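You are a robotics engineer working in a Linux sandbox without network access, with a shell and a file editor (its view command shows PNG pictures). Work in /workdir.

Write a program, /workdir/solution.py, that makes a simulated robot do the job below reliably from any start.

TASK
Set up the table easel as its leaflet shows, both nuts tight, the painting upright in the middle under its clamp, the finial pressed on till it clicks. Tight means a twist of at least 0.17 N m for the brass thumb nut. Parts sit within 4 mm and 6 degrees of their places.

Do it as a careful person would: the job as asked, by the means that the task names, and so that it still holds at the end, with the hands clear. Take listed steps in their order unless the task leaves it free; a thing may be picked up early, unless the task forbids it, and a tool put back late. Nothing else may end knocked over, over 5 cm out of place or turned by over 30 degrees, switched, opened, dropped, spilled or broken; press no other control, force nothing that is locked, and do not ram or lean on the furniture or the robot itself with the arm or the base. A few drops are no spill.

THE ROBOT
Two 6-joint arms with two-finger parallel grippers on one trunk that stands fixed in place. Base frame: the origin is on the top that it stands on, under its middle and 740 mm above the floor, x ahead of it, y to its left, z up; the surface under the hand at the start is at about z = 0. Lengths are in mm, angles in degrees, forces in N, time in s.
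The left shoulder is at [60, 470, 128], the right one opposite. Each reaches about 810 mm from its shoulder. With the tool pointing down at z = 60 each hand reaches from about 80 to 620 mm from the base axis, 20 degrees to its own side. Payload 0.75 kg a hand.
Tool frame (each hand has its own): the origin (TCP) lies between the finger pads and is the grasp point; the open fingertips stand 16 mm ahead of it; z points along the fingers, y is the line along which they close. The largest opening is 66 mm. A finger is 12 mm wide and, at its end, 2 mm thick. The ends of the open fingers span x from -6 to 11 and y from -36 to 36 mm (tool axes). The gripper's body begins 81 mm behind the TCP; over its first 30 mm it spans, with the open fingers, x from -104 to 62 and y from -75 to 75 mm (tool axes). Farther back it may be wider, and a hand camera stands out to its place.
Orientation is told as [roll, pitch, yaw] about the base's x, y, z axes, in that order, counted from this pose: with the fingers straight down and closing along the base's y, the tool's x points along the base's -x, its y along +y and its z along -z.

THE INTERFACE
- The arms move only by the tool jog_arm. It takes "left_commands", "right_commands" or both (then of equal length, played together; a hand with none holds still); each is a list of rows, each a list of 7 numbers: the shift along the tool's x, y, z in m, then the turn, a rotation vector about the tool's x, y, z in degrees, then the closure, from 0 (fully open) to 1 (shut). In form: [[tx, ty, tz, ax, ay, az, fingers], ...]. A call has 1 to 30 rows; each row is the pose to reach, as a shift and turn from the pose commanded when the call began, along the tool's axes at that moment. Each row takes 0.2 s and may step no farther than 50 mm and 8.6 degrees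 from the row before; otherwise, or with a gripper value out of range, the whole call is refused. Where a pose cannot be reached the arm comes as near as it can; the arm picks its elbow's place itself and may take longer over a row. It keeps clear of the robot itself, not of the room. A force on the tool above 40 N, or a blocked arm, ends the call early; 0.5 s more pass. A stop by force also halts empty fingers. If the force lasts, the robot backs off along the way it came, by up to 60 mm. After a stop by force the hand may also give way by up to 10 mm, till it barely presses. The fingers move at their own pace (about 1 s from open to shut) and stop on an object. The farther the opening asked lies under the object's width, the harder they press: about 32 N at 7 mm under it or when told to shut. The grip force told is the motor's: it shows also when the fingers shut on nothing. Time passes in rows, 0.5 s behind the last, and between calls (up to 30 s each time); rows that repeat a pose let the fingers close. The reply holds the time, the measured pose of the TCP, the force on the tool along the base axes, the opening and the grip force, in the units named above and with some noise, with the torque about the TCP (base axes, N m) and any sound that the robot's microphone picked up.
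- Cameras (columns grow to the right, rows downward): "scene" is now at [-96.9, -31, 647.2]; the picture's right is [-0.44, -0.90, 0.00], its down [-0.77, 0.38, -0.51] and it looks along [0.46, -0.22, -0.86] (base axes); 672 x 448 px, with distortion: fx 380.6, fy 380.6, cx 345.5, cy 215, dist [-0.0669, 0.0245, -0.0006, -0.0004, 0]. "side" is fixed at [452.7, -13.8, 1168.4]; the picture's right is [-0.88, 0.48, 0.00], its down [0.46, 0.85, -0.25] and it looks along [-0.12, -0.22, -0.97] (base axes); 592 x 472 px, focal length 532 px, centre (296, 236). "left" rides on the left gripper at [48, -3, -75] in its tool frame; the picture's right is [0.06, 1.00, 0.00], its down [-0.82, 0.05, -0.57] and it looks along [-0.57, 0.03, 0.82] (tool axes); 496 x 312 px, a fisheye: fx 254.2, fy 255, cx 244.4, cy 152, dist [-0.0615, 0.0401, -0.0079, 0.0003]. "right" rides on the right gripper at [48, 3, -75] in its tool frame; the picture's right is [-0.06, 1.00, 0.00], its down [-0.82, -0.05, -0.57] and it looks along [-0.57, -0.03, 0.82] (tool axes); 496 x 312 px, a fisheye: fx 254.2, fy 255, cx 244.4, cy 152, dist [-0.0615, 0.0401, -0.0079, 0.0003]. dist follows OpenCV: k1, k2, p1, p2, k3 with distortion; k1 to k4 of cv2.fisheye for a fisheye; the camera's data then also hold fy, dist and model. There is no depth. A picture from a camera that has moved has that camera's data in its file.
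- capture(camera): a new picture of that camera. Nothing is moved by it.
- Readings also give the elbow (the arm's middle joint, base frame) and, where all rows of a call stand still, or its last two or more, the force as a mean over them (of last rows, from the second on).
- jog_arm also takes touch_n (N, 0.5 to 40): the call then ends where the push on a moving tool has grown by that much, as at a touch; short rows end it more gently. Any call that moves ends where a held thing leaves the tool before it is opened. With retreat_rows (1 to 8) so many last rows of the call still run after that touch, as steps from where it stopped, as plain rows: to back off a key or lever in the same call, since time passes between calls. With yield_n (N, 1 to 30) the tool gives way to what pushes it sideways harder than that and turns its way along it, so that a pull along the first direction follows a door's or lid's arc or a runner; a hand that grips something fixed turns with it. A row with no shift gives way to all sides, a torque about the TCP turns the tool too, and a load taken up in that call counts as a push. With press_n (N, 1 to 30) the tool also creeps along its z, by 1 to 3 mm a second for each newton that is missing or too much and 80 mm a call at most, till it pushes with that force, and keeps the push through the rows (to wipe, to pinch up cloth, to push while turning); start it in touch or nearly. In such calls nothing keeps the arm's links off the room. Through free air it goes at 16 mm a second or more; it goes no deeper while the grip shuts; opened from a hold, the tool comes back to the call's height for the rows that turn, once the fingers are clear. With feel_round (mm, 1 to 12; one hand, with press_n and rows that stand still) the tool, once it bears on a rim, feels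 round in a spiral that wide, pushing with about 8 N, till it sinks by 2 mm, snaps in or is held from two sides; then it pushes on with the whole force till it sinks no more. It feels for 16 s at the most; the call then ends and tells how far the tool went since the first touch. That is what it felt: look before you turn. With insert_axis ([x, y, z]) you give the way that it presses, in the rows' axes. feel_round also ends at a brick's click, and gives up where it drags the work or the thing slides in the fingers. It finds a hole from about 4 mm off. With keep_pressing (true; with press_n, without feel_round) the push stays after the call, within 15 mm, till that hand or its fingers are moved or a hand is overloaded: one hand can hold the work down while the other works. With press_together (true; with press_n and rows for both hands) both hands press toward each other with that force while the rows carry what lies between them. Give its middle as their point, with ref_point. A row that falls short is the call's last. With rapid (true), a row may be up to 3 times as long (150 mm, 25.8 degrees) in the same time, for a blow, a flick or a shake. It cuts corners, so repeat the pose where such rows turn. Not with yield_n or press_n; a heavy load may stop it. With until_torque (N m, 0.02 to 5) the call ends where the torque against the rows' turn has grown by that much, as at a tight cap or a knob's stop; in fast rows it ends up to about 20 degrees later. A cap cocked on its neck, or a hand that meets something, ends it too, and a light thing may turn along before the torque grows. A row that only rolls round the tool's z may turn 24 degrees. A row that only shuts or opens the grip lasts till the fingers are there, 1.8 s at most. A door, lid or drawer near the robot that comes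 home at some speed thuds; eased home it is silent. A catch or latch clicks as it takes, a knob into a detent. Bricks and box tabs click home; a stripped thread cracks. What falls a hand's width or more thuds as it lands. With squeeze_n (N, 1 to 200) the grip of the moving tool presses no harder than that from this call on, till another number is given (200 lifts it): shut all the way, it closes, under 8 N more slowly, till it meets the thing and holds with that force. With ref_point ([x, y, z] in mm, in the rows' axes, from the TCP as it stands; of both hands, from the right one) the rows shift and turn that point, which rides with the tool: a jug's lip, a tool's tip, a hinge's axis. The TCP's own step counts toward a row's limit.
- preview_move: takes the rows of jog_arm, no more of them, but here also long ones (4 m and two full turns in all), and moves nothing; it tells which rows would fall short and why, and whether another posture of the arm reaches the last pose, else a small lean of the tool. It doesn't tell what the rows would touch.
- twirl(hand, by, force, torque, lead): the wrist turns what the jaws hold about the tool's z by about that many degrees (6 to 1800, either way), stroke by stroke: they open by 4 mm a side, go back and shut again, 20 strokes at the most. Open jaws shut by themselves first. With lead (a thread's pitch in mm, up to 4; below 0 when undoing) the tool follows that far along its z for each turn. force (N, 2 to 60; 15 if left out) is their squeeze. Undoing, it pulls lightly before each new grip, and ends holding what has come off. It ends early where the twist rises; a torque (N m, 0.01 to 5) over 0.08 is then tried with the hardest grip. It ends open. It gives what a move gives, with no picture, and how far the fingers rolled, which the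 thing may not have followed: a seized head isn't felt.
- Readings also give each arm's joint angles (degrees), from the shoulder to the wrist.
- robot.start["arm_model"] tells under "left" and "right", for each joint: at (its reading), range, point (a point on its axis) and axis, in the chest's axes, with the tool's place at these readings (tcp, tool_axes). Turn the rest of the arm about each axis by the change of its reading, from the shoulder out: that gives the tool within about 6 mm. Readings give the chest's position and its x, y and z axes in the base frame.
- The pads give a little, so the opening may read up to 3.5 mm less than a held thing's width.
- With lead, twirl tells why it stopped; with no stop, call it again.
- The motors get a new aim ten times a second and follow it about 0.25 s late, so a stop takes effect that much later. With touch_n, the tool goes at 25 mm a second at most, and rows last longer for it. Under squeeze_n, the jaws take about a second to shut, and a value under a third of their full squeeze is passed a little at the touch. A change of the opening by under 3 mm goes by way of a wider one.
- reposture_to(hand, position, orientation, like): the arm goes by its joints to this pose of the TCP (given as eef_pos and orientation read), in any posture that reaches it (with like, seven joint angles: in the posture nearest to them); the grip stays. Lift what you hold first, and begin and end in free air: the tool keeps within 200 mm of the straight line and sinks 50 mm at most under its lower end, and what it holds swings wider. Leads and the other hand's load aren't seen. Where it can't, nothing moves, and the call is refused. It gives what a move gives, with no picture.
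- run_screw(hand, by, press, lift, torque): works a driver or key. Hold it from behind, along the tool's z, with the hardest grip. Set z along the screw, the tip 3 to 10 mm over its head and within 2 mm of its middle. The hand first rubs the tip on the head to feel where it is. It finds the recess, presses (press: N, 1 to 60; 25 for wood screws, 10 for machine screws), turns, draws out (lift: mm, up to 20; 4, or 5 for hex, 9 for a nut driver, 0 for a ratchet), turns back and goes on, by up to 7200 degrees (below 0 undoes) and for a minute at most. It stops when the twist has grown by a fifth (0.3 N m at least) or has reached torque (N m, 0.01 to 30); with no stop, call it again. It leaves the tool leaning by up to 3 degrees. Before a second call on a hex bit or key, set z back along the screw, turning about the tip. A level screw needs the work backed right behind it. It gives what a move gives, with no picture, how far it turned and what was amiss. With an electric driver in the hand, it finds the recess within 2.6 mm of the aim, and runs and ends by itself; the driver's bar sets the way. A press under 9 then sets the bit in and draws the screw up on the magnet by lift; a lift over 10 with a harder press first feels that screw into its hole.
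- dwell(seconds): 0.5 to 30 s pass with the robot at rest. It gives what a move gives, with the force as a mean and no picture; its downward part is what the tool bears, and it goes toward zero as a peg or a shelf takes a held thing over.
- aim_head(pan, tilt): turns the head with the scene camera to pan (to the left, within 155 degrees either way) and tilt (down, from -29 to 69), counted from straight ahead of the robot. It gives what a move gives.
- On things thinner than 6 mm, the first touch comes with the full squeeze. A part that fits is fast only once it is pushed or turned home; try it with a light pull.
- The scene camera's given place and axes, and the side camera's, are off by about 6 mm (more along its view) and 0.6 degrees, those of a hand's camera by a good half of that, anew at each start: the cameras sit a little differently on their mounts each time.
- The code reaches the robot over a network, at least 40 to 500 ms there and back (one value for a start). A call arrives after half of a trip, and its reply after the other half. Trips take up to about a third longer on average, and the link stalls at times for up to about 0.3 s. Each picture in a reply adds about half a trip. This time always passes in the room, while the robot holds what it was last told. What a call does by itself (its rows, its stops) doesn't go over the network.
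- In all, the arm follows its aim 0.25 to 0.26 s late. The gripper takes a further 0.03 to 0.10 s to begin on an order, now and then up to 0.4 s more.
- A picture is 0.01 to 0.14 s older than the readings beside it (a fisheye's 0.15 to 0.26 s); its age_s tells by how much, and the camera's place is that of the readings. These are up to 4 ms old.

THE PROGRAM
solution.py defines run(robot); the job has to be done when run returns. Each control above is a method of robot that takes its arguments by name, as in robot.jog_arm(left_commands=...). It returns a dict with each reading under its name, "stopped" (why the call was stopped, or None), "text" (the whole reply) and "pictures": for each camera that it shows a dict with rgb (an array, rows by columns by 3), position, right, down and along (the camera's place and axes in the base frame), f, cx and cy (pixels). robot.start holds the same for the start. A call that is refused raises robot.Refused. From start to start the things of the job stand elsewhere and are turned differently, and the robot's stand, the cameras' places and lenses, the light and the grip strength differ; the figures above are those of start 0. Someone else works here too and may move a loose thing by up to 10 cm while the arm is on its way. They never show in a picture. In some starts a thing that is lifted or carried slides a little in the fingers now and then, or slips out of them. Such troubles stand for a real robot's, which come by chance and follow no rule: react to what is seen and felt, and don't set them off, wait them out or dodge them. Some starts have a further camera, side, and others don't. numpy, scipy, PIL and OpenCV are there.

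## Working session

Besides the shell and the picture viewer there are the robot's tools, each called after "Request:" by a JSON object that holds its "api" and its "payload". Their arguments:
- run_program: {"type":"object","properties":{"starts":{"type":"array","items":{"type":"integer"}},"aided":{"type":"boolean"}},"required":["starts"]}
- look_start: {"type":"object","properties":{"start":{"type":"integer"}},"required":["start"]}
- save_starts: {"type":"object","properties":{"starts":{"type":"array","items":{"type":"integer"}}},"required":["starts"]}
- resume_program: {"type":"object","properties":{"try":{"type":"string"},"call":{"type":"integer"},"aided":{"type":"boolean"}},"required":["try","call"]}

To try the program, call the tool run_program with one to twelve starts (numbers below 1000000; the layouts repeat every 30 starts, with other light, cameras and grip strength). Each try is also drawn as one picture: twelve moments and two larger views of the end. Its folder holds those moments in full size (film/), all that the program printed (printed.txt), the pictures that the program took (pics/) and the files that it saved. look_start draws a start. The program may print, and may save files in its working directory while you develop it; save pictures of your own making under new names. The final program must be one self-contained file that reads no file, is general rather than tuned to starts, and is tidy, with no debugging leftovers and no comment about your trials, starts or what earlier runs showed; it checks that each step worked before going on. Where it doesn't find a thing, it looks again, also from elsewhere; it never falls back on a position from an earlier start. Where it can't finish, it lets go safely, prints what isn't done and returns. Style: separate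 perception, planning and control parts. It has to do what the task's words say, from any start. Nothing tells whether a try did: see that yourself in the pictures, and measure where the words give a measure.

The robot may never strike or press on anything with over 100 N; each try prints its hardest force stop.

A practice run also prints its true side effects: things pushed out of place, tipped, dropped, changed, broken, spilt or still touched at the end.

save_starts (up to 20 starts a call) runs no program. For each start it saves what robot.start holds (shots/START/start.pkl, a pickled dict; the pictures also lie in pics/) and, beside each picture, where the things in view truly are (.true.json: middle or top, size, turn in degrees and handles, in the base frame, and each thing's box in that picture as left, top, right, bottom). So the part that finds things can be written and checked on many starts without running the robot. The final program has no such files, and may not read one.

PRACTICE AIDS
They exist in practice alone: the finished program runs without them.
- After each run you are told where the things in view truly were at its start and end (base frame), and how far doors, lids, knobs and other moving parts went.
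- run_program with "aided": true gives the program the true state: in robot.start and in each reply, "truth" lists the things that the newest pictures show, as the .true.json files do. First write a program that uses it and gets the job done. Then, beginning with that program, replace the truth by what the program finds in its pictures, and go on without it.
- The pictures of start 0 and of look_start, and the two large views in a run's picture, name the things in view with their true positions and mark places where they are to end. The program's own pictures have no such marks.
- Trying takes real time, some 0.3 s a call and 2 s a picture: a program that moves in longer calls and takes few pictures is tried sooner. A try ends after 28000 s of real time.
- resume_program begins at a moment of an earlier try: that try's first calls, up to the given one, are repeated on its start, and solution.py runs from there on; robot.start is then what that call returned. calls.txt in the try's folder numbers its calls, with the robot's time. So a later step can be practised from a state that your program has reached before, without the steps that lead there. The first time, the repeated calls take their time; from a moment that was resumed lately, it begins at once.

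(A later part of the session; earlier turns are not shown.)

```bash
cd /workdir; cat src/p40_plan.py
```

```text
# ----------------------------------------------------------------------------
# Planning: grasps, seats, viewpoints and routes that the arm reaches and that touch nothing
# ----------------------------------------------------------------------------
PARKED = np.array([0.0, -12, 82, 0, 106, 0])
HOVER, PICK_PLAY, RELEASE_PLAY, ROUTE_MARGIN = 25.0, 18.0, 11.0, 18.0
PECK_ABOVE, PECK_BELOW, PECK_INSIDE = 3.0, -4.0, -6.5

Choice = collections.namedtuple("Choice", "cost label")
Plan = collections.namedtuple("Plan", "cost side thing grasp opening tool spot", defaults=(None,) * 6)
"""How to pick a part: the grasp, with the opening and the tool's pose for it; and a spot, if it is only to be put aside."""
NO_CHOICE, NO_PLAN = Choice(np.inf, None), Plan(np.inf)


def posture(side, tool):
    """The joint angles for a pose of the tool, if they lie within their ranges."""
    joints = joints_for(side, tool)
    if joints is not None and np.all(joints > JOINT_RANGES[:, 0]) and np.all(joints < JOINT_RANGES[:, 1]):
        return joints
    return None


def strain(joints):
    """A cost that grows toward the ends of the joints' ranges."""
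    spare = np.minimum(joints - JOINT_RANGES[:, 0], JOINT_RANGES[:, 1] - joints)
    return np.sum(3 * np.exp(-spare / (8, 6, 10, 15, 7, 15))) + abs(joints[3]) / 150 + abs(joints[5]) / 400


def sweep(side, start, end):
    """About how far (mm) the hand's outer parts go between two postures."""
    step = np.abs(joint_rates(side, (start + end) / 2) @ (end - start))
    return np.linalg.norm(step[:3]) + 2.6 * np.linalg.norm(step[3:])


def opening_for(width, play):
    return min(width + play, FULL_OPENING)


def clear_height(kind, in_hand, up=Z):
    """How far the fingers have to rise to be clear of a part that they stood round; up is told in its axes."""
    level = pose(rotation=Rotation.align_vectors([Z], [up])[0].as_matrix())
    top = -kind.shape.bulk.at(POINTING_DOWN @ level).lowest()
    return top - fingers_bulk(0).at(level @ inverse(in_hand)).lowest() + 10


def clear_above(thing, tool):
    """The pose from which the tool comes down to a grasp: along a part in a holder, along the fingers to a small one."""
    up = thing.frame[:3, 2] if thing.holder else -tool[:3, 2] if thing.kind in FASTENERS else Z
    return moved(tool, up * clear_height(thing.kind, inverse(tool) @ thing.frame, up @ thing.frame[:3, :3]))


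def as_built(thing):
    """Takes points from where they are meant to be, in the base's axes, to where this part on the easel has them."""
    return thing.frame @ inverse(thing.step.place)


def seat_for(step, easel):
    """Where the part has to go, as the parts that guide it really stand."""
    corners = 10.0 * np.array(list(itertools.product((-1, 1), repeat=3)))
    meant = np.concatenate([point + corners for _, point in step.gates])
    found = np.concatenate([apply(as_built(easel[guide]), point + corners) for guide, point in step.gates])
    rotation = Rotation.align_vectors(found - found.mean(axis=0), meant - meant.mean(axis=0))[0].as_matrix()
    return pose(found.mean(axis=0) - rotation @ meant.mean(axis=0), rotation) @ step.place


def gate_frame(step, index, easel):
    guide, point = step.gates[index]
    return pose(apply(as_built(easel[guide]), point), seat_for(step, easel))


def mouth_frame(step, index, height):
    """The frame on the part that passes along a gate's z, while it is so high over the gate.

    A part with two gates side by side takes them one by one: it see-saws about its other end.
    """
    mouths = [apply(inverse(step.place), point) * (1, 1, 0) for _, point in step.gates]
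    across = mouths[index - 1] - mouths[index]
    rise = (PECK_INSIDE if index else PECK_ABOVE) - height
    return pose(mouths[index], turn(np.degrees(np.cross(Z, across) * rise / (across @ across + 1))))


def seating_doubt(kind):
    """The covariance of a part that was just put on the easel, and the axes along which it may be off its seat."""
    return (UNCENTRED, [0, 2]) if kind is PAINTING else (STUCK, [2])


def cheaper(best, plan, extra):
    """The plan with an extra cost, if it beats the best one so far."""
    return plan._replace(cost=plan.cost + extra) if plan.cost + extra < best.cost else best


def blockers_for(seen, things, to_camera):
    return [(thing.kind.shape, to_camera @ thing.frame) for thing in things if thing is not seen]


class Planner:
    """Plans for one arm in the room, as if the ignored things weren't there and the other arm were parked.

    The fingers open wider than a part by play, and all obstacles count as larger by slack.
    """

    def __init__(self, arm, room, *ignored, play=PICK_PLAY, slack=0.0):
        self.arm, self.side, self.play = arm, arm.side, play
        other = next(side for side in SIDES if side != arm.side)
        self.obstacles = Bulk.joined([room.fixtures, *arm_bulks(other, PARKED, fingers_bulk(FULL_OPENING)),
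                                      *(thing.bulk for thing in room.others(arm.held, *ignored))]).grown(slack)

    def room_round(self, joints, load, opening=FULL_OPENING):
        """The least gap from the arm and its load (told in the tool's axes) to things, the table and the arm itself."""
        shoulder, upper, fore, hand = arm_bulks(self.side, joints, load)
        return min(Bulk.joined([upper, fore, hand]).gap(self.obstacles), hand.gap(Bulk.joined([shoulder, upper])),
                   hand.lowest(), self.arm.leeway(joints, opening) + 2)

    def crowding(self, joints, opening):
        """A cost that grows as the arm and its fingers come near things, endless where they might touch."""
        arm_gap, fingers = self.room_round(joints, Bulk(), opening), fingers_bulk(opening).at(tool_at(self.side, joints))
        if arm_gap < 3 or fingers.lowest() < 0.5:
            return np.inf
        finger_gap = fingers.gap(self.obstacles)
        return np.inf if finger_gap < 0.5 else 4 * np.exp(-arm_gap / 10) + 2 * np.exp(-finger_gap / 4)

    def cheapest(self, ways, opening):
        """The best of some ways, each given as a cost, the poses of the tool that it takes and a label."""
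        reached = []
        for cost, tools, label in ways:
            postures = (posture(self.side, tool) for tool in tools)
            postures = list(itertools.takewhile(lambda joints: joints is not None, postures))
            if len(postures) == len(tools):
                reached.append((cost + max(map(strain, postures)), postures, label))
        best = NO_CHOICE
        for cost, postures, label in sorted(reached, key=lambda way: way[0]):
            total = cost
            for joints in postures:
                if total < best.cost:
                    total = max(total, cost + self.crowding(joints, opening))
            if total < best.cost:
                best = Choice(total, label)
        return best

    def pick(self, thing, grasp):
        """The plan to pick a part with a grasp, in the best of the part's like turns."""
        ways, opening = [], opening_for(grasp.width, self.play)
        for like in thing.kind.turns:
            tool = thing.frame @ like @ grasp.tool
            rise = max(1.0 - fingers_bulk(opening).at(tool).lowest(), 0)
            if tool[2, 2] < -0.2 and rise < 8:
                tool = moved(tool, rise * Z)
                swing = np.linalg.norm(difference(tool, self.arm.tool)[3:]) / 90
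                shunned = sum(6 * np.exp(-np.linalg.norm(difference(tool, failed)) / 10) for failed in thing.failed_picks)
                ways.append((grasp.cost + rise / 3 + swing + shunned, (tool, clear_above(thing, tool)), tool))
        choice = self.cheapest(ways, opening)
        return Plan(choice.cost, self.side, thing, grasp, opening, choice.label)

    def first_look(self, plan):
        """A posture for a look at a part, drawn back from the pose above it as there is room."""
        above = clear_above(plan.thing, plan.tool)
        looks = [(0.0, above @ shift(z=-45)), (1.0, moved(above, 45 * Z)), (2.0, above @ shift(z=-22))]
        choice = self.cheapest([(cost, [tool], tool) for cost, tool in looks], plan.opening)
        return posture(self.side, above if choice.label is None else choice.label)

    def seating(self, step, seat, in_hand, width, near=None):
        """In which of its like turns to put the part on, and how high to let go; the label holds the two."""
        ways, hand = [], inverse(in_hand)
        clear = max(step.entry + HOVER, clear_height(step.kind, in_hand))
        for like, release in itertools.product(step.kind.turns, np.arange(0, step.slide + 1, 5)):
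            tools = [raised(seat, height) @ like @ hand for height in (release, (release + clear) / 2, clear)]
            swing = 0.0 if near is None else np.linalg.norm(difference(tools[-1], near)[3:]) / 30
            ways.append((swing + release / 15, tools, (like, release)))
        return self.cheapest(ways, opening_for(width, RELEASE_PLAY))

    def transfer(self, thing, step, seat, dearest=SURE_GRASP):
        """The best plan whose grasp serves both to pick the part and to put it on its seat."""
        best = NO_PLAN
        for grasp in thing.kind.grasps:
            if grasp.cost < best.cost and grasp.cost <= dearest:
                plan = self.pick(thing, grasp)
                if plan.cost < best.cost:
                    best = cheaper(best, plan, self.seating(step, seat, inverse(grasp.tool), grasp.width).cost)
        return best

    def free_spots(self, kind, rest=np.eye(4)):
        """Frames for a part on the open table within this arm's reach, the handiest for the right arm first."""
        spots, rest = [], resting(kind, rest)
        for x, y in itertools.product(range(150, 421, 30), range(-510, 151, 30)):
            frame = lying(x, y, -90)
            gap = kind.shape.bulk.at(frame @ rest).gap(self.obstacles)
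            away = {side: np.hypot(*(frame[:2, 3] - SHOULDER[side][:2])) for side in SIDES}
            if gap > 35 and away[self.side] < 640:
                spots.append((abs(away["right"] - 400) / 4 - gap, frame))
        spots = [frame for _, frame in sorted(spots, key=lambda spot: spot[0])[:30:3]]
        yaws = range(0, 360, 60) if rest[2, 2] < 0.5 else (0, 30, -30) if kind.symmetry > 90 else (0,)
        return [spot @ spin(Z, yaw) @ rest for spot in spots for yaw in yaws]

    def touchdown(self):
        """A pose of the tool, fingers down, in which the held part just reaches the open table; or None."""
        spots = itertools.product(self.free_spots(self.arm.held.kind), range(0, 360, 45))
        tools = (spot @ spin(Z, yaw) @ POINTING_DOWN for spot, yaw in spots)
        tools = (moved(tool, (1 - self.arm.load.at(tool).lowest()) * Z) for tool in tools)
        return self.cheapest([(0.0, (tool, moved(tool, HOVER * Z)), tool) for tool in tools], self.arm.opening).label

    def relay(self, thing, spots, cost_from):
        """The best plan to put a part down on one of some spots; cost_from tells what it costs to go on from there."""
        plans = (self.pick(thing, grasp) for grasp in thing.kind.grasps)
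        plans = sorted((plan for plan in plans if plan.cost < np.inf), key=lambda plan: plan.cost)[:4]
        best = NO_PLAN
        for spot in spots if plans else ():
            for plan in plans:
                cost = self.seating(on_table(thing.kind, spot), spot, inverse(plan.grasp.tool), plan.grasp.width).cost
                if plan.cost + cost < best.cost - 0.5:
                    best = cheaper(best, plan._replace(spot=spot), cost + cost_from(spot))
                    break
        return best

    def lookout(self, step, seat, easel):
        """A posture near the one above the seat from which the guiding parts show best past the held one."""
        in_hand, load, lens = self.arm.in_hand, self.arm.load, self.arm.last_view
        above = seat @ shift(z=step.entry + HOVER) @ inverse(in_hand)
        axes, mount = (easel["base"].frame @ step.place)[:3, :3], NOMINAL_MOUNT[self.side]
        best = Choice(np.inf, posture(self.side, above))
        for offset in sorted(itertools.product((-70, -35, 0, 35, 70), (-70, -45, -22, 0, 22, 45), (0, 40)), key=np.linalg.norm):
            tool = moved(above, axes @ offset)
            joints, cost = posture(self.side, tool), np.linalg.norm(offset) / 500
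            if cost + 0.1 > best.cost or joints is None or self.room_round(joints, load) < 9:
                continue
            to_camera = inverse(tool @ mount)
            cost += strain(joints) / 30
            for guide, point in ((easel[name], point) for name, point in step.gates):
                blockers = [*blockers_for(guide, easel.values(), to_camera), *lens.blockers,
                            (step.kind.shape, inverse(mount) @ in_hand)]
                point = apply(inverse(guide.step.place), point)
                cost += np.sqrt(doubt_left(lens, guide.kind, to_camera @ guide.frame, PLAY, blockers, point)[:2].sum())
            if cost < best.cost:
                best = Choice(cost, joints)
        return best.label

    def viewpoints(self, target, distances, margin=35):
        """Postures from which the hand's camera sees a point from above, beyond the fingers."""
        sight, result = turn(Y * -18) @ Z, []
        for yaw, roll, tilt in itertools.product(range(0, 360, 30), (-25, 0, 25), (-20, 0, 25, 50)):
            rotation = (spin(Z, yaw) @ spin(X, roll) @ POINTING_DOWN @ spin(Y, tilt))[:3, :3]
            for distance in distances:
                position = target - rotation @ (NOMINAL_MOUNT[self.side][:3, 3] + distance * sight)
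                joints = posture(self.side, pose(position, rotation))
                if (rotation @ sight)[2] < -0.7 and joints is not None and strain(joints) < 2.2:
                    if self.room_round(joints, self.arm.load if self.arm.held else fingers_bulk(FULL_OPENING)) > margin:
                        result.append(joints)
                        break
        return result

    def overlook(self, spot):
        """A posture nearby from which the hand's camera looks steeply down on a spot, or None."""
        def cost(joints):
            eye = (tool_at(self.side, joints) @ NOMINAL_MOUNT[self.side])[:3, 3]
            return angle_between(eye - spot, Z) / 15 + strain(joints) + sweep(self.side, self.arm.joints, joints) / 500

        return min(self.viewpoints(spot, (300, 360)), key=cost, default=None)

    def inspections(self, thing, easel):
        """Postures nearby from which the camera sees the base and how a part sits on the easel, the best first and
        each from another side."""
        start, lens, mount = self.arm.joints, self.arm.last_view, NOMINAL_MOUNT[self.side]
        postures, choices = self.viewpoints(thing.middle, (170, 230)), []
        for joints in sorted(postures, key=lambda joints: sweep(self.side, start, joints))[:32]:
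            to_camera = inverse(tool_at(self.side, joints) @ mount)
            cost = sweep(self.side, start, joints) / 900 + strain(joints) / 10
            for seen, doubt, axes in ((thing, *seating_doubt(thing.kind)), (easel["base"], ROUGH, [0, 1])):
                blockers = blockers_for(seen, easel.values(), to_camera) + finger_blockers(mount, FULL_OPENING)
                cost += np.sqrt(doubt_left(lens, seen.kind, to_camera @ seen.frame, doubt, blockers, (0, 0, 0))[axes].sum())
            choices.append(Choice(cost, joints))
        result, eyes = [], []
        for _, joints in sorted(choices, key=lambda choice: choice.cost):
            eye = (tool_at(self.side, joints) @ mount)[:3, 3]
            if all(np.linalg.norm(eye - other) > 60 for other in eyes):
                result.append(joints)
                eyes.append(eye)
        return result

    def route(self, goal, caution):
        """Postures from where the arm is to the goal, to be joined in the joints; None if no way is found.
        The room that is kept round the arm grows with caution, and away from the two ends."""
        start, load, opening = self.arm.joints, self.arm.load, self.arm.widest_opening
        ends = [(joints, self.room_round(joints, load, opening)) for joints in (start, goal)]

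        def is_free(joints):
            near_ends = (gap - 1.5 + 0.12 * caution * sweep(self.side, end, joints) for end, gap in ends)
            return self.room_round(joints, load, opening) > min(caution * ROUTE_MARGIN, *near_ends)

        def is_open(a, b):
            count = int(sweep(self.side, a, b) / 16) + 2
            shares = sorted(np.arange(1, count) / count, key=lambda share: (round(share * count) % 4, abs(share - 0.5)))
            return all(is_free(a + share * (b - a)) for share in shares)

        if is_open(start, goal):
            return [start, goal]
        routes = [[[start]], [[goal]]]
        for via in self.detours(start, goal):
            if is_free(via):
                joined = [next((route + [via] for route in half[:4] if is_open(route[-1], via)), None) for half in routes]
                if all(joined):
                    return joined[0] + joined[1][-2::-1]
                for half, route in zip(routes, joined):
                    if route:
                        half.insert(1, route)
        return None

    def detours(self, start, goal):
        """Postures to go by: first those raised over the two ends and between them, then others at random."""
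        for rise, share in itertools.product((50, 110, 180), (0.5, 0, 1)):
            joints = posture(self.side, moved(tool_at(self.side, start + share * (goal - start)), Z * rise))
            if joints is not None:
                yield joints
        chance = np.random.default_rng(0)
        for count in range(250):
            joints = start + chance.uniform() * (goal - start) + (0, -8, -8, 0, 0, 0)
            joints = joints + chance.normal(size=6) * (12, 14, 14, 8, 16, 12) * (0.6 + count / 150)
            yield np.clip(joints, *JOINT_RANGES.T)


def plan_work(arms, room, step, things, ignored=(), **leeway):
    """The best plan for one of some parts: to bring it to the step's seat, or else to where the right arm can do that."""
    seat, best = seat_for(step, room.easel), NO_PLAN

    def finishing_cost(thing, spot):
        planner, there = Planner(arms["right"], room, thing), Thing(thing.kind, at_rest(spot))
        if spot[2, 2] < 0.5:
            return 8 + min(planner.pick(there, grasp).cost for grasp in thing.kind.grasps if grasp.tool[2, 2] < -0.3)
        return planner.transfer(there, step, seat).cost

    for is_relay, side, thing in itertools.product((False, True), SIDES, things):
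        planner = Planner(arms[side], room, thing, *ignored, **leeway)
        extra = 3.5 * is_relay + 1.5 * (side == "left")
        if best.cost <= extra + 2.5 + step.slide / 10:
            continue
        if is_relay:
            plan = planner.relay(thing, spots_for(planner, room, thing), functools.partial(finishing_cost, thing))
        else:
            plan = planner.transfer(thing, step, seat)
        best = cheaper(best, plan, extra)
    return best


def spots_for(planner, room, thing):
    """Where a part may be put aside: a brush in an empty hole of the rack, leaning away from the other things, else
    on the open table. One that has tumbled may also be laid on a side; from its top it gets no farther."""
    kind, upness = thing.kind, thing.frame[2, 2]
    holes = []
    for spot, rack in room.leaning_places() if kind.shape is BRUSH_SHAPE else ():
        others = Bulk.joined([room.fixtures, *(other.bulk for other in room.others(thing, rack))])
        holes.append((kind.shape.bulk.at(at_rest(spot)).gap(others), spot))
    upright = [spot for gap, spot in sorted(holes, key=lambda hole: -hole[0]) if gap > 10] or planner.free_spots(kind)
    sideways = [spot for rest in kind.rests if upness < 0.5 and rest is not ON_TOP for spot in planner.free_spots(kind, rest)]
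    return upright + sideways if upness > -0.5 else sideways


def plan_clearing(arms, room, step, things):
    """A plan to put aside one of the fewest loose parts that keep the hand from one of some parts."""
    for count, thing in itertools.product((1, 2), things):
        loose = [other for other in room.others(thing) if other.kind.grasps and other.step is None]
        nearest = sorted(loose, key=lambda other: np.linalg.norm(other.frame[:2, 3] - thing.frame[:2, 3]))
        for group in itertools.combinations(nearest[:4], count):
            if plan_work(arms, room, step, [thing], group).cost < np.inf:
                planners = ((Planner(arms[side], room, other), other) for side, other in itertools.product(SIDES, group))
                plans = (planner.relay(other, spots_for(planner, room, other),
                                       lambda spot: 2000 / np.linalg.norm(spot[:2, 3] - thing.frame[:2, 3]))
                         for planner, other in planners)
                return next((plan for plan in plans if plan.cost < np.inf), NO_PLAN)
    return NO_PLAN


def choose_work(arms, room, step):
    """What to pick next for a step: with room to spare if that can be, else with less, or after clearing the way."""
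    things = [thing for thing in room.of_kind(step.kind) if thing.step is None]
    for make_plan, leeway in ((plan_work, {}), (plan_work, {"play": 9, "slack": -2}), (plan_clearing, {}),
                              (plan_work, {"play": 9, "slack": -6})):
        plan = make_plan(arms, room, step, things, **leeway)
        if plan.cost < np.inf:
            return plan
    return NO_PLAN
```

```bash
cd /workdir; cat src/p50_arm.py src/p55_scout.py
```

```text
# ----------------------------------------------------------------------------
# Control: one arm, led in joint space against its sag and friction
# ----------------------------------------------------------------------------
class Setback(Exception):
    """Something didn't go as planned; the step may be tried anew."""


class Interrupted(Setback):
    """A move was ended by the robot itself: a force, a block, or a held thing that left the fingers."""


class FellShort(Setback):
    """The hand didn't get to a pose, and has touched nothing."""


class Arm:
    """Joint angles and poses are the true ones here: the readings with the calibrated offsets added."""

    ROWS_PER_CALL = 30

    def __init__(self, robot, side):
        self.robot, self.side = robot, side
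        self.offsets, self.mount, self.is_calibrated = np.zeros(6), NOMINAL_MOUNT[side], False
        self.trim, self.barred = np.zeros((2, 6)), []
        self.closure, self.heard = 0.0, ""
        self.held = self.in_hand = self.as_taken = self.width = self.last_view = None
        self.read(robot.start)
        self.lose_aim()

    @property
    def joints(self):
        return self.reading + self.offsets

    @property
    def tool(self):
        return tool_at(self.side, self.joints)

    @property
    def load(self):
        """The bulk of the fingers and of what they hold, in the tool's axes."""
        held = [self.held.kind.shape.bulk.at(self.in_hand)] if self.held else []
        return Bulk.joined([fingers_bulk(self.opening), *held])

    @property
    def bulk(self):
        return Bulk.joined(arm_bulks(self.side, self.joints, self.load))

    @property
    def widest_opening(self):
        """How far the fingers stand apart at the most during the next move."""
        return max(self.opening, (1 - self.closure) * FULL_OPENING)

    @property
    def has_hold(self):
        """Whether the shut fingers stand as far apart as the part that they are to hold is wide."""
        return -4.5 < self.opening - self.width < 2

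    @property
    def has_clicked(self):
        return "snap" in self.heard or "click" in self.heard

    def read(self, reply):
        """Takes up a reply; the joint angles are sharpened with the finer readings of the tool's pose."""
        self.reply = reply
        self.heard += " ".join(line for line in reply["text"].splitlines() if line.startswith("heard"))
        angles = np.delete(reply[self.side + "_joint angles"], 2) * JOINT_SIGNS[self.side]
        rotation = Rotation.from_euler("xyz", reply[self.side + "_orientation"], degrees=True).as_matrix()
        told = pose(reply[self.side + "_eef_pos"], rotation @ POINTING_DOWN[:3, :3])
        rates = joint_rates(self.side, angles)
        miss = difference(told, tool_at(self.side, angles))
        self.reading = angles + np.linalg.solve(rates.T @ rates + 1.5 * np.eye(6), rates.T @ miss)
        self.opening, self.force = float(reply[self.side + "_opening"]), np.array(reply[self.side + "_force"])
        self.twist = -np.dot(reply[self.side + "_wrist_torque"], told[:3, 2])
        if self.held:
            self.held.frame = self.tool @ self.in_hand

    def hold(self, thing, in_hand):
        self.held, self.in_hand, self.as_taken = thing, in_hand, in_hand

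    def lose_aim(self):
        """Notes that the pose which the robot counts as commanded is known only roughly."""
        self.aim, self.knows_aim = tool_at(self.side, self.reading), False

    def regain_aim(self):
        """In free air, tells the robot anew to stand where it stands."""
        if not self.knows_aim:
            aim = self.aim_for(self.joints, np.zeros(6))
            angles = Rotation.from_matrix(aim[:3, :3] @ POINTING_DOWN[:3, :3].T).as_euler("xyz", degrees=True)
            like = np.insert(self.reading * JOINT_SIGNS[self.side], 2, 0)
            with contextlib.suppress(self.robot.Refused):
                self.read(self.robot.reposture_to(hand=self.side, position=aim[:3, 3].tolist(),
                                                  orientation=angles.tolist(), like=like.tolist()))
                self.aim, self.knows_aim = aim, True

    def commands(self, aims):
        twists = [to_twist(inverse(self.aim) @ aim) for aim in aims]
        return {self.side + "_commands": [[*map(float, twist[:3] / 1000), *map(float, twist[3:]), self.closure]
                                          for twist in twists]}

    def leeway(self, joints, opening):
        """How far the hand is from the zone that the robot keeps it out of; less near poses that were barred before."""
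        aim = self.aim_for(joints, np.zeros(6))
        lessons = (0.15 * np.linalg.norm(difference(aim, other) * (1, 1, 1, 2, 2, 2)) - gap - 4 for other, gap in self.barred)
        return guard_gap(self.side, aim, opening) + min([0, *lessons])

    def note_barred(self, reply, aims):
        """Takes up the first of some poses that the robot keeps the hand from, as its reply tells."""
        row = re.search(r"row (\d+): the arm would meet", reply["text"])
        if row:
            aim = aims[min(int(row[1]), len(aims)) - 1]
            self.barred.append((aim, min(guard_gap(self.side, aim, self.opening), 15)))

    def may_reach(self, start, end):
        """Whether the robot would let the tool go along a straight line nearby."""
        path = [joints_for(self.side, blend(start, end, share)) for share in np.linspace(0, 1, 16)]
        if any(joints is None for joints in path):
            return False
        aims = [self.aim_for(joints, np.zeros(6)) for joints in path]
        reply = self.robot.preview_move(**self.commands(aims))
        self.note_barred(reply, aims)
        return "fall short" not in reply["text"]

    def jog(self, aims, **options):
        """Plays poses as the robot reckons them."""
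        for first in range(0, len(aims), self.ROWS_PER_CALL):
            part = aims[first:first + self.ROWS_PER_CALL]
            self.read(self.robot.jog_arm(**self.commands(part), **options))
            self.note_barred(self.reply, part)
            self.aim = part[-1]
            if self.reply["stopped"]:
                self.lose_aim()
                raise Interrupted(self.reply["stopped"])
            if "out of reach" in self.reply["text"]:
                self.aim, self.knows_aim = self.aim_for(self.joints, np.zeros(6)), False

    def aim_for(self, joints, heading):
        sag, friction = sag_and_friction(self.side, joints)
        trim = self.trim[0] * (1 - heading) / 2 + self.trim[1] * (1 + heading) / 2
        return tool_at(self.side, joints - self.offsets - sag + friction * heading + trim)

    def follow(self, path, is_free=True):
        """Leads the joints through the path, a row for each; in free air it learns from where they end."""
        heading, aims = np.zeros(6), []
        for before, joints in zip([self.joints, *path], path):
            heading = np.clip(heading + (joints - before) / 0.12, -1, 1)
            aims.append(self.aim_for(joints, heading))
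        aims.append(self.aim_for(path[-1], 0.4 * heading))
        self.jog(within_row_limits(self.aim, aims))
        if is_free and self.knows_aim:
            miss = np.clip(path[-1] - self.joints, -0.5, 0.5)
            self.trim = np.clip(self.trim + 0.5 * miss * np.maximum([-heading, heading], 0.3), -1.2, 1.2)

    def move(self, *tools, pace=12.0, is_free=True):
        """Goes through the poses on straight lines, by pace mm a row."""
        path = []
        for start, end in zip([self.tool, *tools], tools):
            step = difference(end, start)
            count = int(max(np.linalg.norm(step[:3]), 4 * np.linalg.norm(step[3:])) / pace) + 1
            path += [joints_for(self.side, blend(start, end, (i + 1) / count)) for i in range(count)]
        if any(joints is None for joints in path):
            raise Setback("a move leads out of reach")
        self.follow(path, is_free)

    def travel(self, route, pace=40.0):
        """Goes through postures, starting and ending gently."""
        marks = np.r_[0, np.cumsum([sweep(self.side, a, b) + 1e-3 for a, b in zip(route, route[1:])])]
        count = int(marks[-1] / pace) + 3
        speeds = np.minimum(np.minimum(np.arange(count), np.arange(count)[::-1]) + 1, 3)
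        stations = np.union1d(marks[-1] * np.cumsum(speeds)[:-1] / speeds.sum(), marks[1:])
        self.follow(list(np.array([np.interp(stations, marks, joint) for joint in np.transpose(route)]).T))

    def miss(self, frame, in_hand=np.eye(4)):
        """By how much something that rides in the hand is off a frame, along that frame's axes."""
        return to_twist(inverse(frame) @ self.tool @ in_hand)

    def settle(self, frame, in_hand=np.eye(4), tolerance=0.4, pace=12.0):
        """Brings something that rides in the hand to a frame, closely so across that frame's z."""
        for _ in range(6):
            self.move(frame @ inverse(in_hand), pace=pace)
            miss = self.miss(frame, in_hand)
            if np.hypot(*miss[:2]) < tolerance and abs(miss[2]) < 1 + tolerance or not self.knows_aim:
                break

    def push(self, line, height, mouth=np.eye(4), pace=1.7):
        """Moves a frame on the held part to a height on a line's z, where it may meet something; tells where it got to."""
        self.move(line @ shift(z=height) @ inverse(self.in_hand @ mouth), pace=pace, is_free=False)
        return self.miss(line, self.in_hand @ mouth)

    def roll(self, angle, **options):
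        """Turns the wrist alone."""
        count = int(abs(angle) / 23) + 1
        self.jog([self.aim @ spin(Z, angle * (i + 1) / count) for i in range(count)], **options)

    def set_opening(self, opening):
        """The fingers go there during the next move."""
        self.closure = float(np.clip(1 - opening / FULL_OPENING, 0, 1))

    def open_to(self, opening):
        self.set_opening(opening)
        self.jog([self.aim] * 2)

    def look(self):
        view = View(self.robot.capture(camera=self.side)["pictures"][self.side], self.tool @ self.mount, POSE_NOISE * 2,
                    finger_blockers(self.mount, self.opening))
        self.last_view = view
        return view


def within_row_limits(start, aims):
    """The poses, with others put between where a step is more than a row may take."""
    result = []
    for before, aim in zip([start, *aims], aims):
        step = difference(aim, before)
        count = int(max(np.linalg.norm(step[:3]) / 46, np.linalg.norm(step[3:]) / 8)) + 1
        result += [blend(before, aim, (i + 1) / count) for i in range(count)]
    return result
# ----------------------------------------------------------------------------
# Control: moving through free air, and looking
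# ----------------------------------------------------------------------------
LOOK_SPOTS = [np.array([x, y, 0.0]) for y in (-470, -330, -100, 80) for x in (330, 450, 200)]
SEATED, CENTRED = 2.8, 1.7
"""How high over its seat a part may show, and how far off the middle the painting."""


class Scout:
    """Leads the two arms about the room, and keeps the knowledge of the room up to date."""

    def __init__(self, robot):
        self.robot = robot
        self.arms = {side: Arm(robot, side) for side in SIDES}
        self.arm = self.arms["right"]
        self.room, self.head_error = Room(), np.zeros(3)
        self.easel = self.room.easel

    def report(self, setback):
        print("Setback: %s" % setback)

    def go(self, arm, joints, slack=0.0):
        if joints is None:
            raise Setback("a pose is out of reach")
        arm.regain_aim()
        planner = Planner(arm, self.room, slack=slack)
        route = planner.route(joints, caution=1.0) or planner.route(joints, caution=0.35)
        if route is None:
            raise Setback("no free way was found")
        arm.travel(route)
        if np.abs(arm.joints - joints).max() > 2.5:
            arm.lose_aim()
            raise FellShort("the arm fell short")
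        arm.regain_aim()

    def park(self, arm):
        if np.abs(arm.joints - PARKED).max() > 3:
            self.go(arm, PARKED)

    def use(self, side):
        """Makes an arm ready for work, with the other one out of its way."""
        arm = self.arms[side]
        self.park(next(other for other in self.arms.values() if other is not arm))
        self.arm = arm
        if not arm.is_calibrated:
            self.calibrate(arm)
        return arm

    def raise_arms(self):
        """Takes the arms up from where they start, before anything is known of the room."""
        for arm in self.arms.values():
            arm.regain_aim()
            rises = (arm.joints + (0, -shoulder, -elbow, 0, shoulder + elbow, 0)
                     for shoulder, elbow in np.linspace((0, 0), (30, 20), 16))
            raised = min(rises, key=lambda joints: abs(tool_at(arm.side, joints)[2, 3] - 310))
            arm.travel([arm.joints, np.clip(raised, *JOINT_RANGES.T), PARKED])

    def survey(self):
        """Finds the kit: first from the head, then more closely with a hand's camera."""
        for finder in self.head_views():
            if self.room.furnish(finder):
                self.room.wall = find_side_wall(finder)
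                self.room.search(finder)
                return self.look_round([step.kind for step in STEPS])
        raise Setback("the base, the rack, the painting or the leaflet wasn't found")

    def head_views(self):
        """Pictures of the table from the head, in one turn of it after the other, with the arms out of the way."""
        for arm in self.arms.values():
            self.park(arm)
        for pan, tilt in ((-28, 58), (-12, 62), (-42, 54)):
            self.robot.aim_head(pan=pan, tilt=tilt)
            view = View(self.robot.capture(camera="scene")["pictures"]["scene"])
            view.pose = moved(view.pose, self.head_error)
            finder = Finder(view, Bulk.joined([OTHER_KIT, *(arm.bulk for arm in self.arms.values())]))
            finder.add(*self.room.things)
            yield finder

    def calibrate(self, arm):
        """Looks at the base from the postures in which the arm is least sure of its camera."""
        base, is_first = self.easel["base"], not any(other.is_calibrated for other in self.arms.values())
        calibration = Calibration(arm.side, base.frame, (12, 12, 2) if is_first else (0.7, 0.7, 0.15))
        postures = Planner(arm, self.room, slack=15).viewpoints(apply(base.frame, 20 * Z), (270, 330))

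        def worth(joints):
            doubt = np.linalg.slogdet(calibration.expected(joints - arm.offsets)[1])[1]
            return doubt - sweep(arm.side, arm.joints, joints) / 250 - strain(joints)

        arm.set_opening(FULL_OPENING)
        for _ in range(min(14, len(postures))):
            self.go(arm, postures.pop(int(np.argmax([worth(joints) for joints in postures]))), slack=12)
            if calibration.add(arm.look(), arm.reading, self.room.others(base)):
                arm.offsets, arm.mount, frame = calibration.unpacked(calibration.state)
                if is_first:
                    self.head_error += self.room.shift_all(frame[:3, 3] - base.frame[:3, 3])
                    base.frame, base.is_rough = frame, False
            if len(calibration.sightings) >= 6 and calibration.fingers:
                arm.is_calibrated = True
                return
        raise Setback("the base wasn't seen well enough to calibrate the %s arm" % arm.side)

    def look_down(self, arm, spot, may_lie=False):
        """Looks at a spot from above, measures what is in doubt there and notes missing parts."""
        if not arm.held:
            arm.set_opening(FULL_OPENING)
        joints = Planner(arm, self.room).overlook(spot)
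        if joints is not None:
            self.go(arm, joints)
            finder = Finder(arm.look(), OTHER_KIT)
            self.room.measure_wall(finder.view)
            self.room.refresh(finder)
            self.room.question(finder.view, may_lie)
            finder.add(*self.room.things)
            self.room.search(finder, may_lie)

    def look_round(self, kinds, may_lie=False):
        """Looks down on all that is in doubt, and further while parts of some kinds are missing."""
        arm, spots = self.use("right"), list(LOOK_SPOTS)
        while spots:
            rough = [thing.frame[:3, 3] for thing in self.room.things if thing.is_rough and thing.holder is None]
            worths = [sum(np.exp(-np.linalg.norm(place - spot) ** 3 / 150 ** 3) for place in rough) for spot in spots]
            if max(worths) < 0.6 and not set(kinds) & set(self.room.missing()):
                return
            self.look_down(arm, spots.pop(int(np.argmax(worths))), may_lie)

    def look_for(self, kind, place):
        """Looks anew at what stands round a place; while a part of the kind is missing, also from elsewhere."""
        self.room.doubt(place, 100)
        for aside in ((0, 0), (70, 70), (-70, -70), (70, -70), (-70, 70)):
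            self.look_down(self.arm, np.r_[place[:2] + aside, 0], may_lie=True)
            if kind not in self.room.missing():
                return
        for finder in self.head_views():
            self.room.search(finder, may_lie=True)
            if kind not in self.room.missing():
                break
        self.look_round([kind], may_lie=True)

    def sight(self, arm, thing, is_near=False):
        """Measures a part before it is gripped. One that has a holder is given up only when it is missed again."""
        if not self.room.confirm(Finder(arm.look()), thing, is_near):
            if thing.holder is None or thing.is_missed:
                self.room.forget(thing)
            thing.is_missed = thing.is_rough = True
            raise Setback("the %s isn't where it was seen" % thing.kind.name)
        thing.is_missed = False

    def offset_on_easel(self, view, thing):
        """How far a part's middle is off that of its seat in a picture, along its axes; None if it doesn't show."""
        shows_base = self.room.measure_base(view, NUDGED)
        seat, middle = seat_for(thing.step, self.easel), thing.kind.shape.centre
        fit = locate(view, thing.kind, seat, seating_doubt(thing.kind)[0], self.room.others(thing), 6, shows_base)
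        if fit.share < 0.5 or fit.count < 20:
            return None
        thing.frame = fit.frame
        if thing.kind is LEDGE:
            self.room.measure_guides(view, self.room.of_kind(POST), PLAY, shows_base)
        return apply(inverse(seat) @ fit.frame, middle) - middle

    def inspect(self, arm, thing):
        """Looks at a part on the easel from aside; tells whether it sits as it should. The painting, and a part that
        seems to stand proud, are looked at again till two looks agree."""
        arm.set_opening(FULL_OPENING)
        thing.frame, offsets = seat_for(thing.step, self.easel), []
        for joints in Planner(arm, self.room).inspections(thing, self.easel)[:5]:
            self.go(arm, joints)
            offset = self.offset_on_easel(arm.look(), thing)
            if offset is not None:
                is_plain = thing.kind is not PAINTING and (offset[2] < SEATED or not thing.is_fast)
                agrees = any(np.abs(offset - other)[::2].max() < 1.5 for other in offsets)
                offsets.append(offset)
                if agrees or is_plain and len(offsets) == 1:
                    break
        if not offsets:
            self.room.forget(thing)
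            raise Setback("the %s isn't seen on the easel" % thing.step.name)
        across, back, height = np.median(offsets, axis=0)
        is_well = height < SEATED and thing.is_fast and (thing.kind is not PAINTING or abs(across) < CENTRED)
        thing.frame = seat_for(thing.step, self.easel) @ (np.eye(4) if is_well else shift(across, back, max(height, 0)))
        return is_well
```

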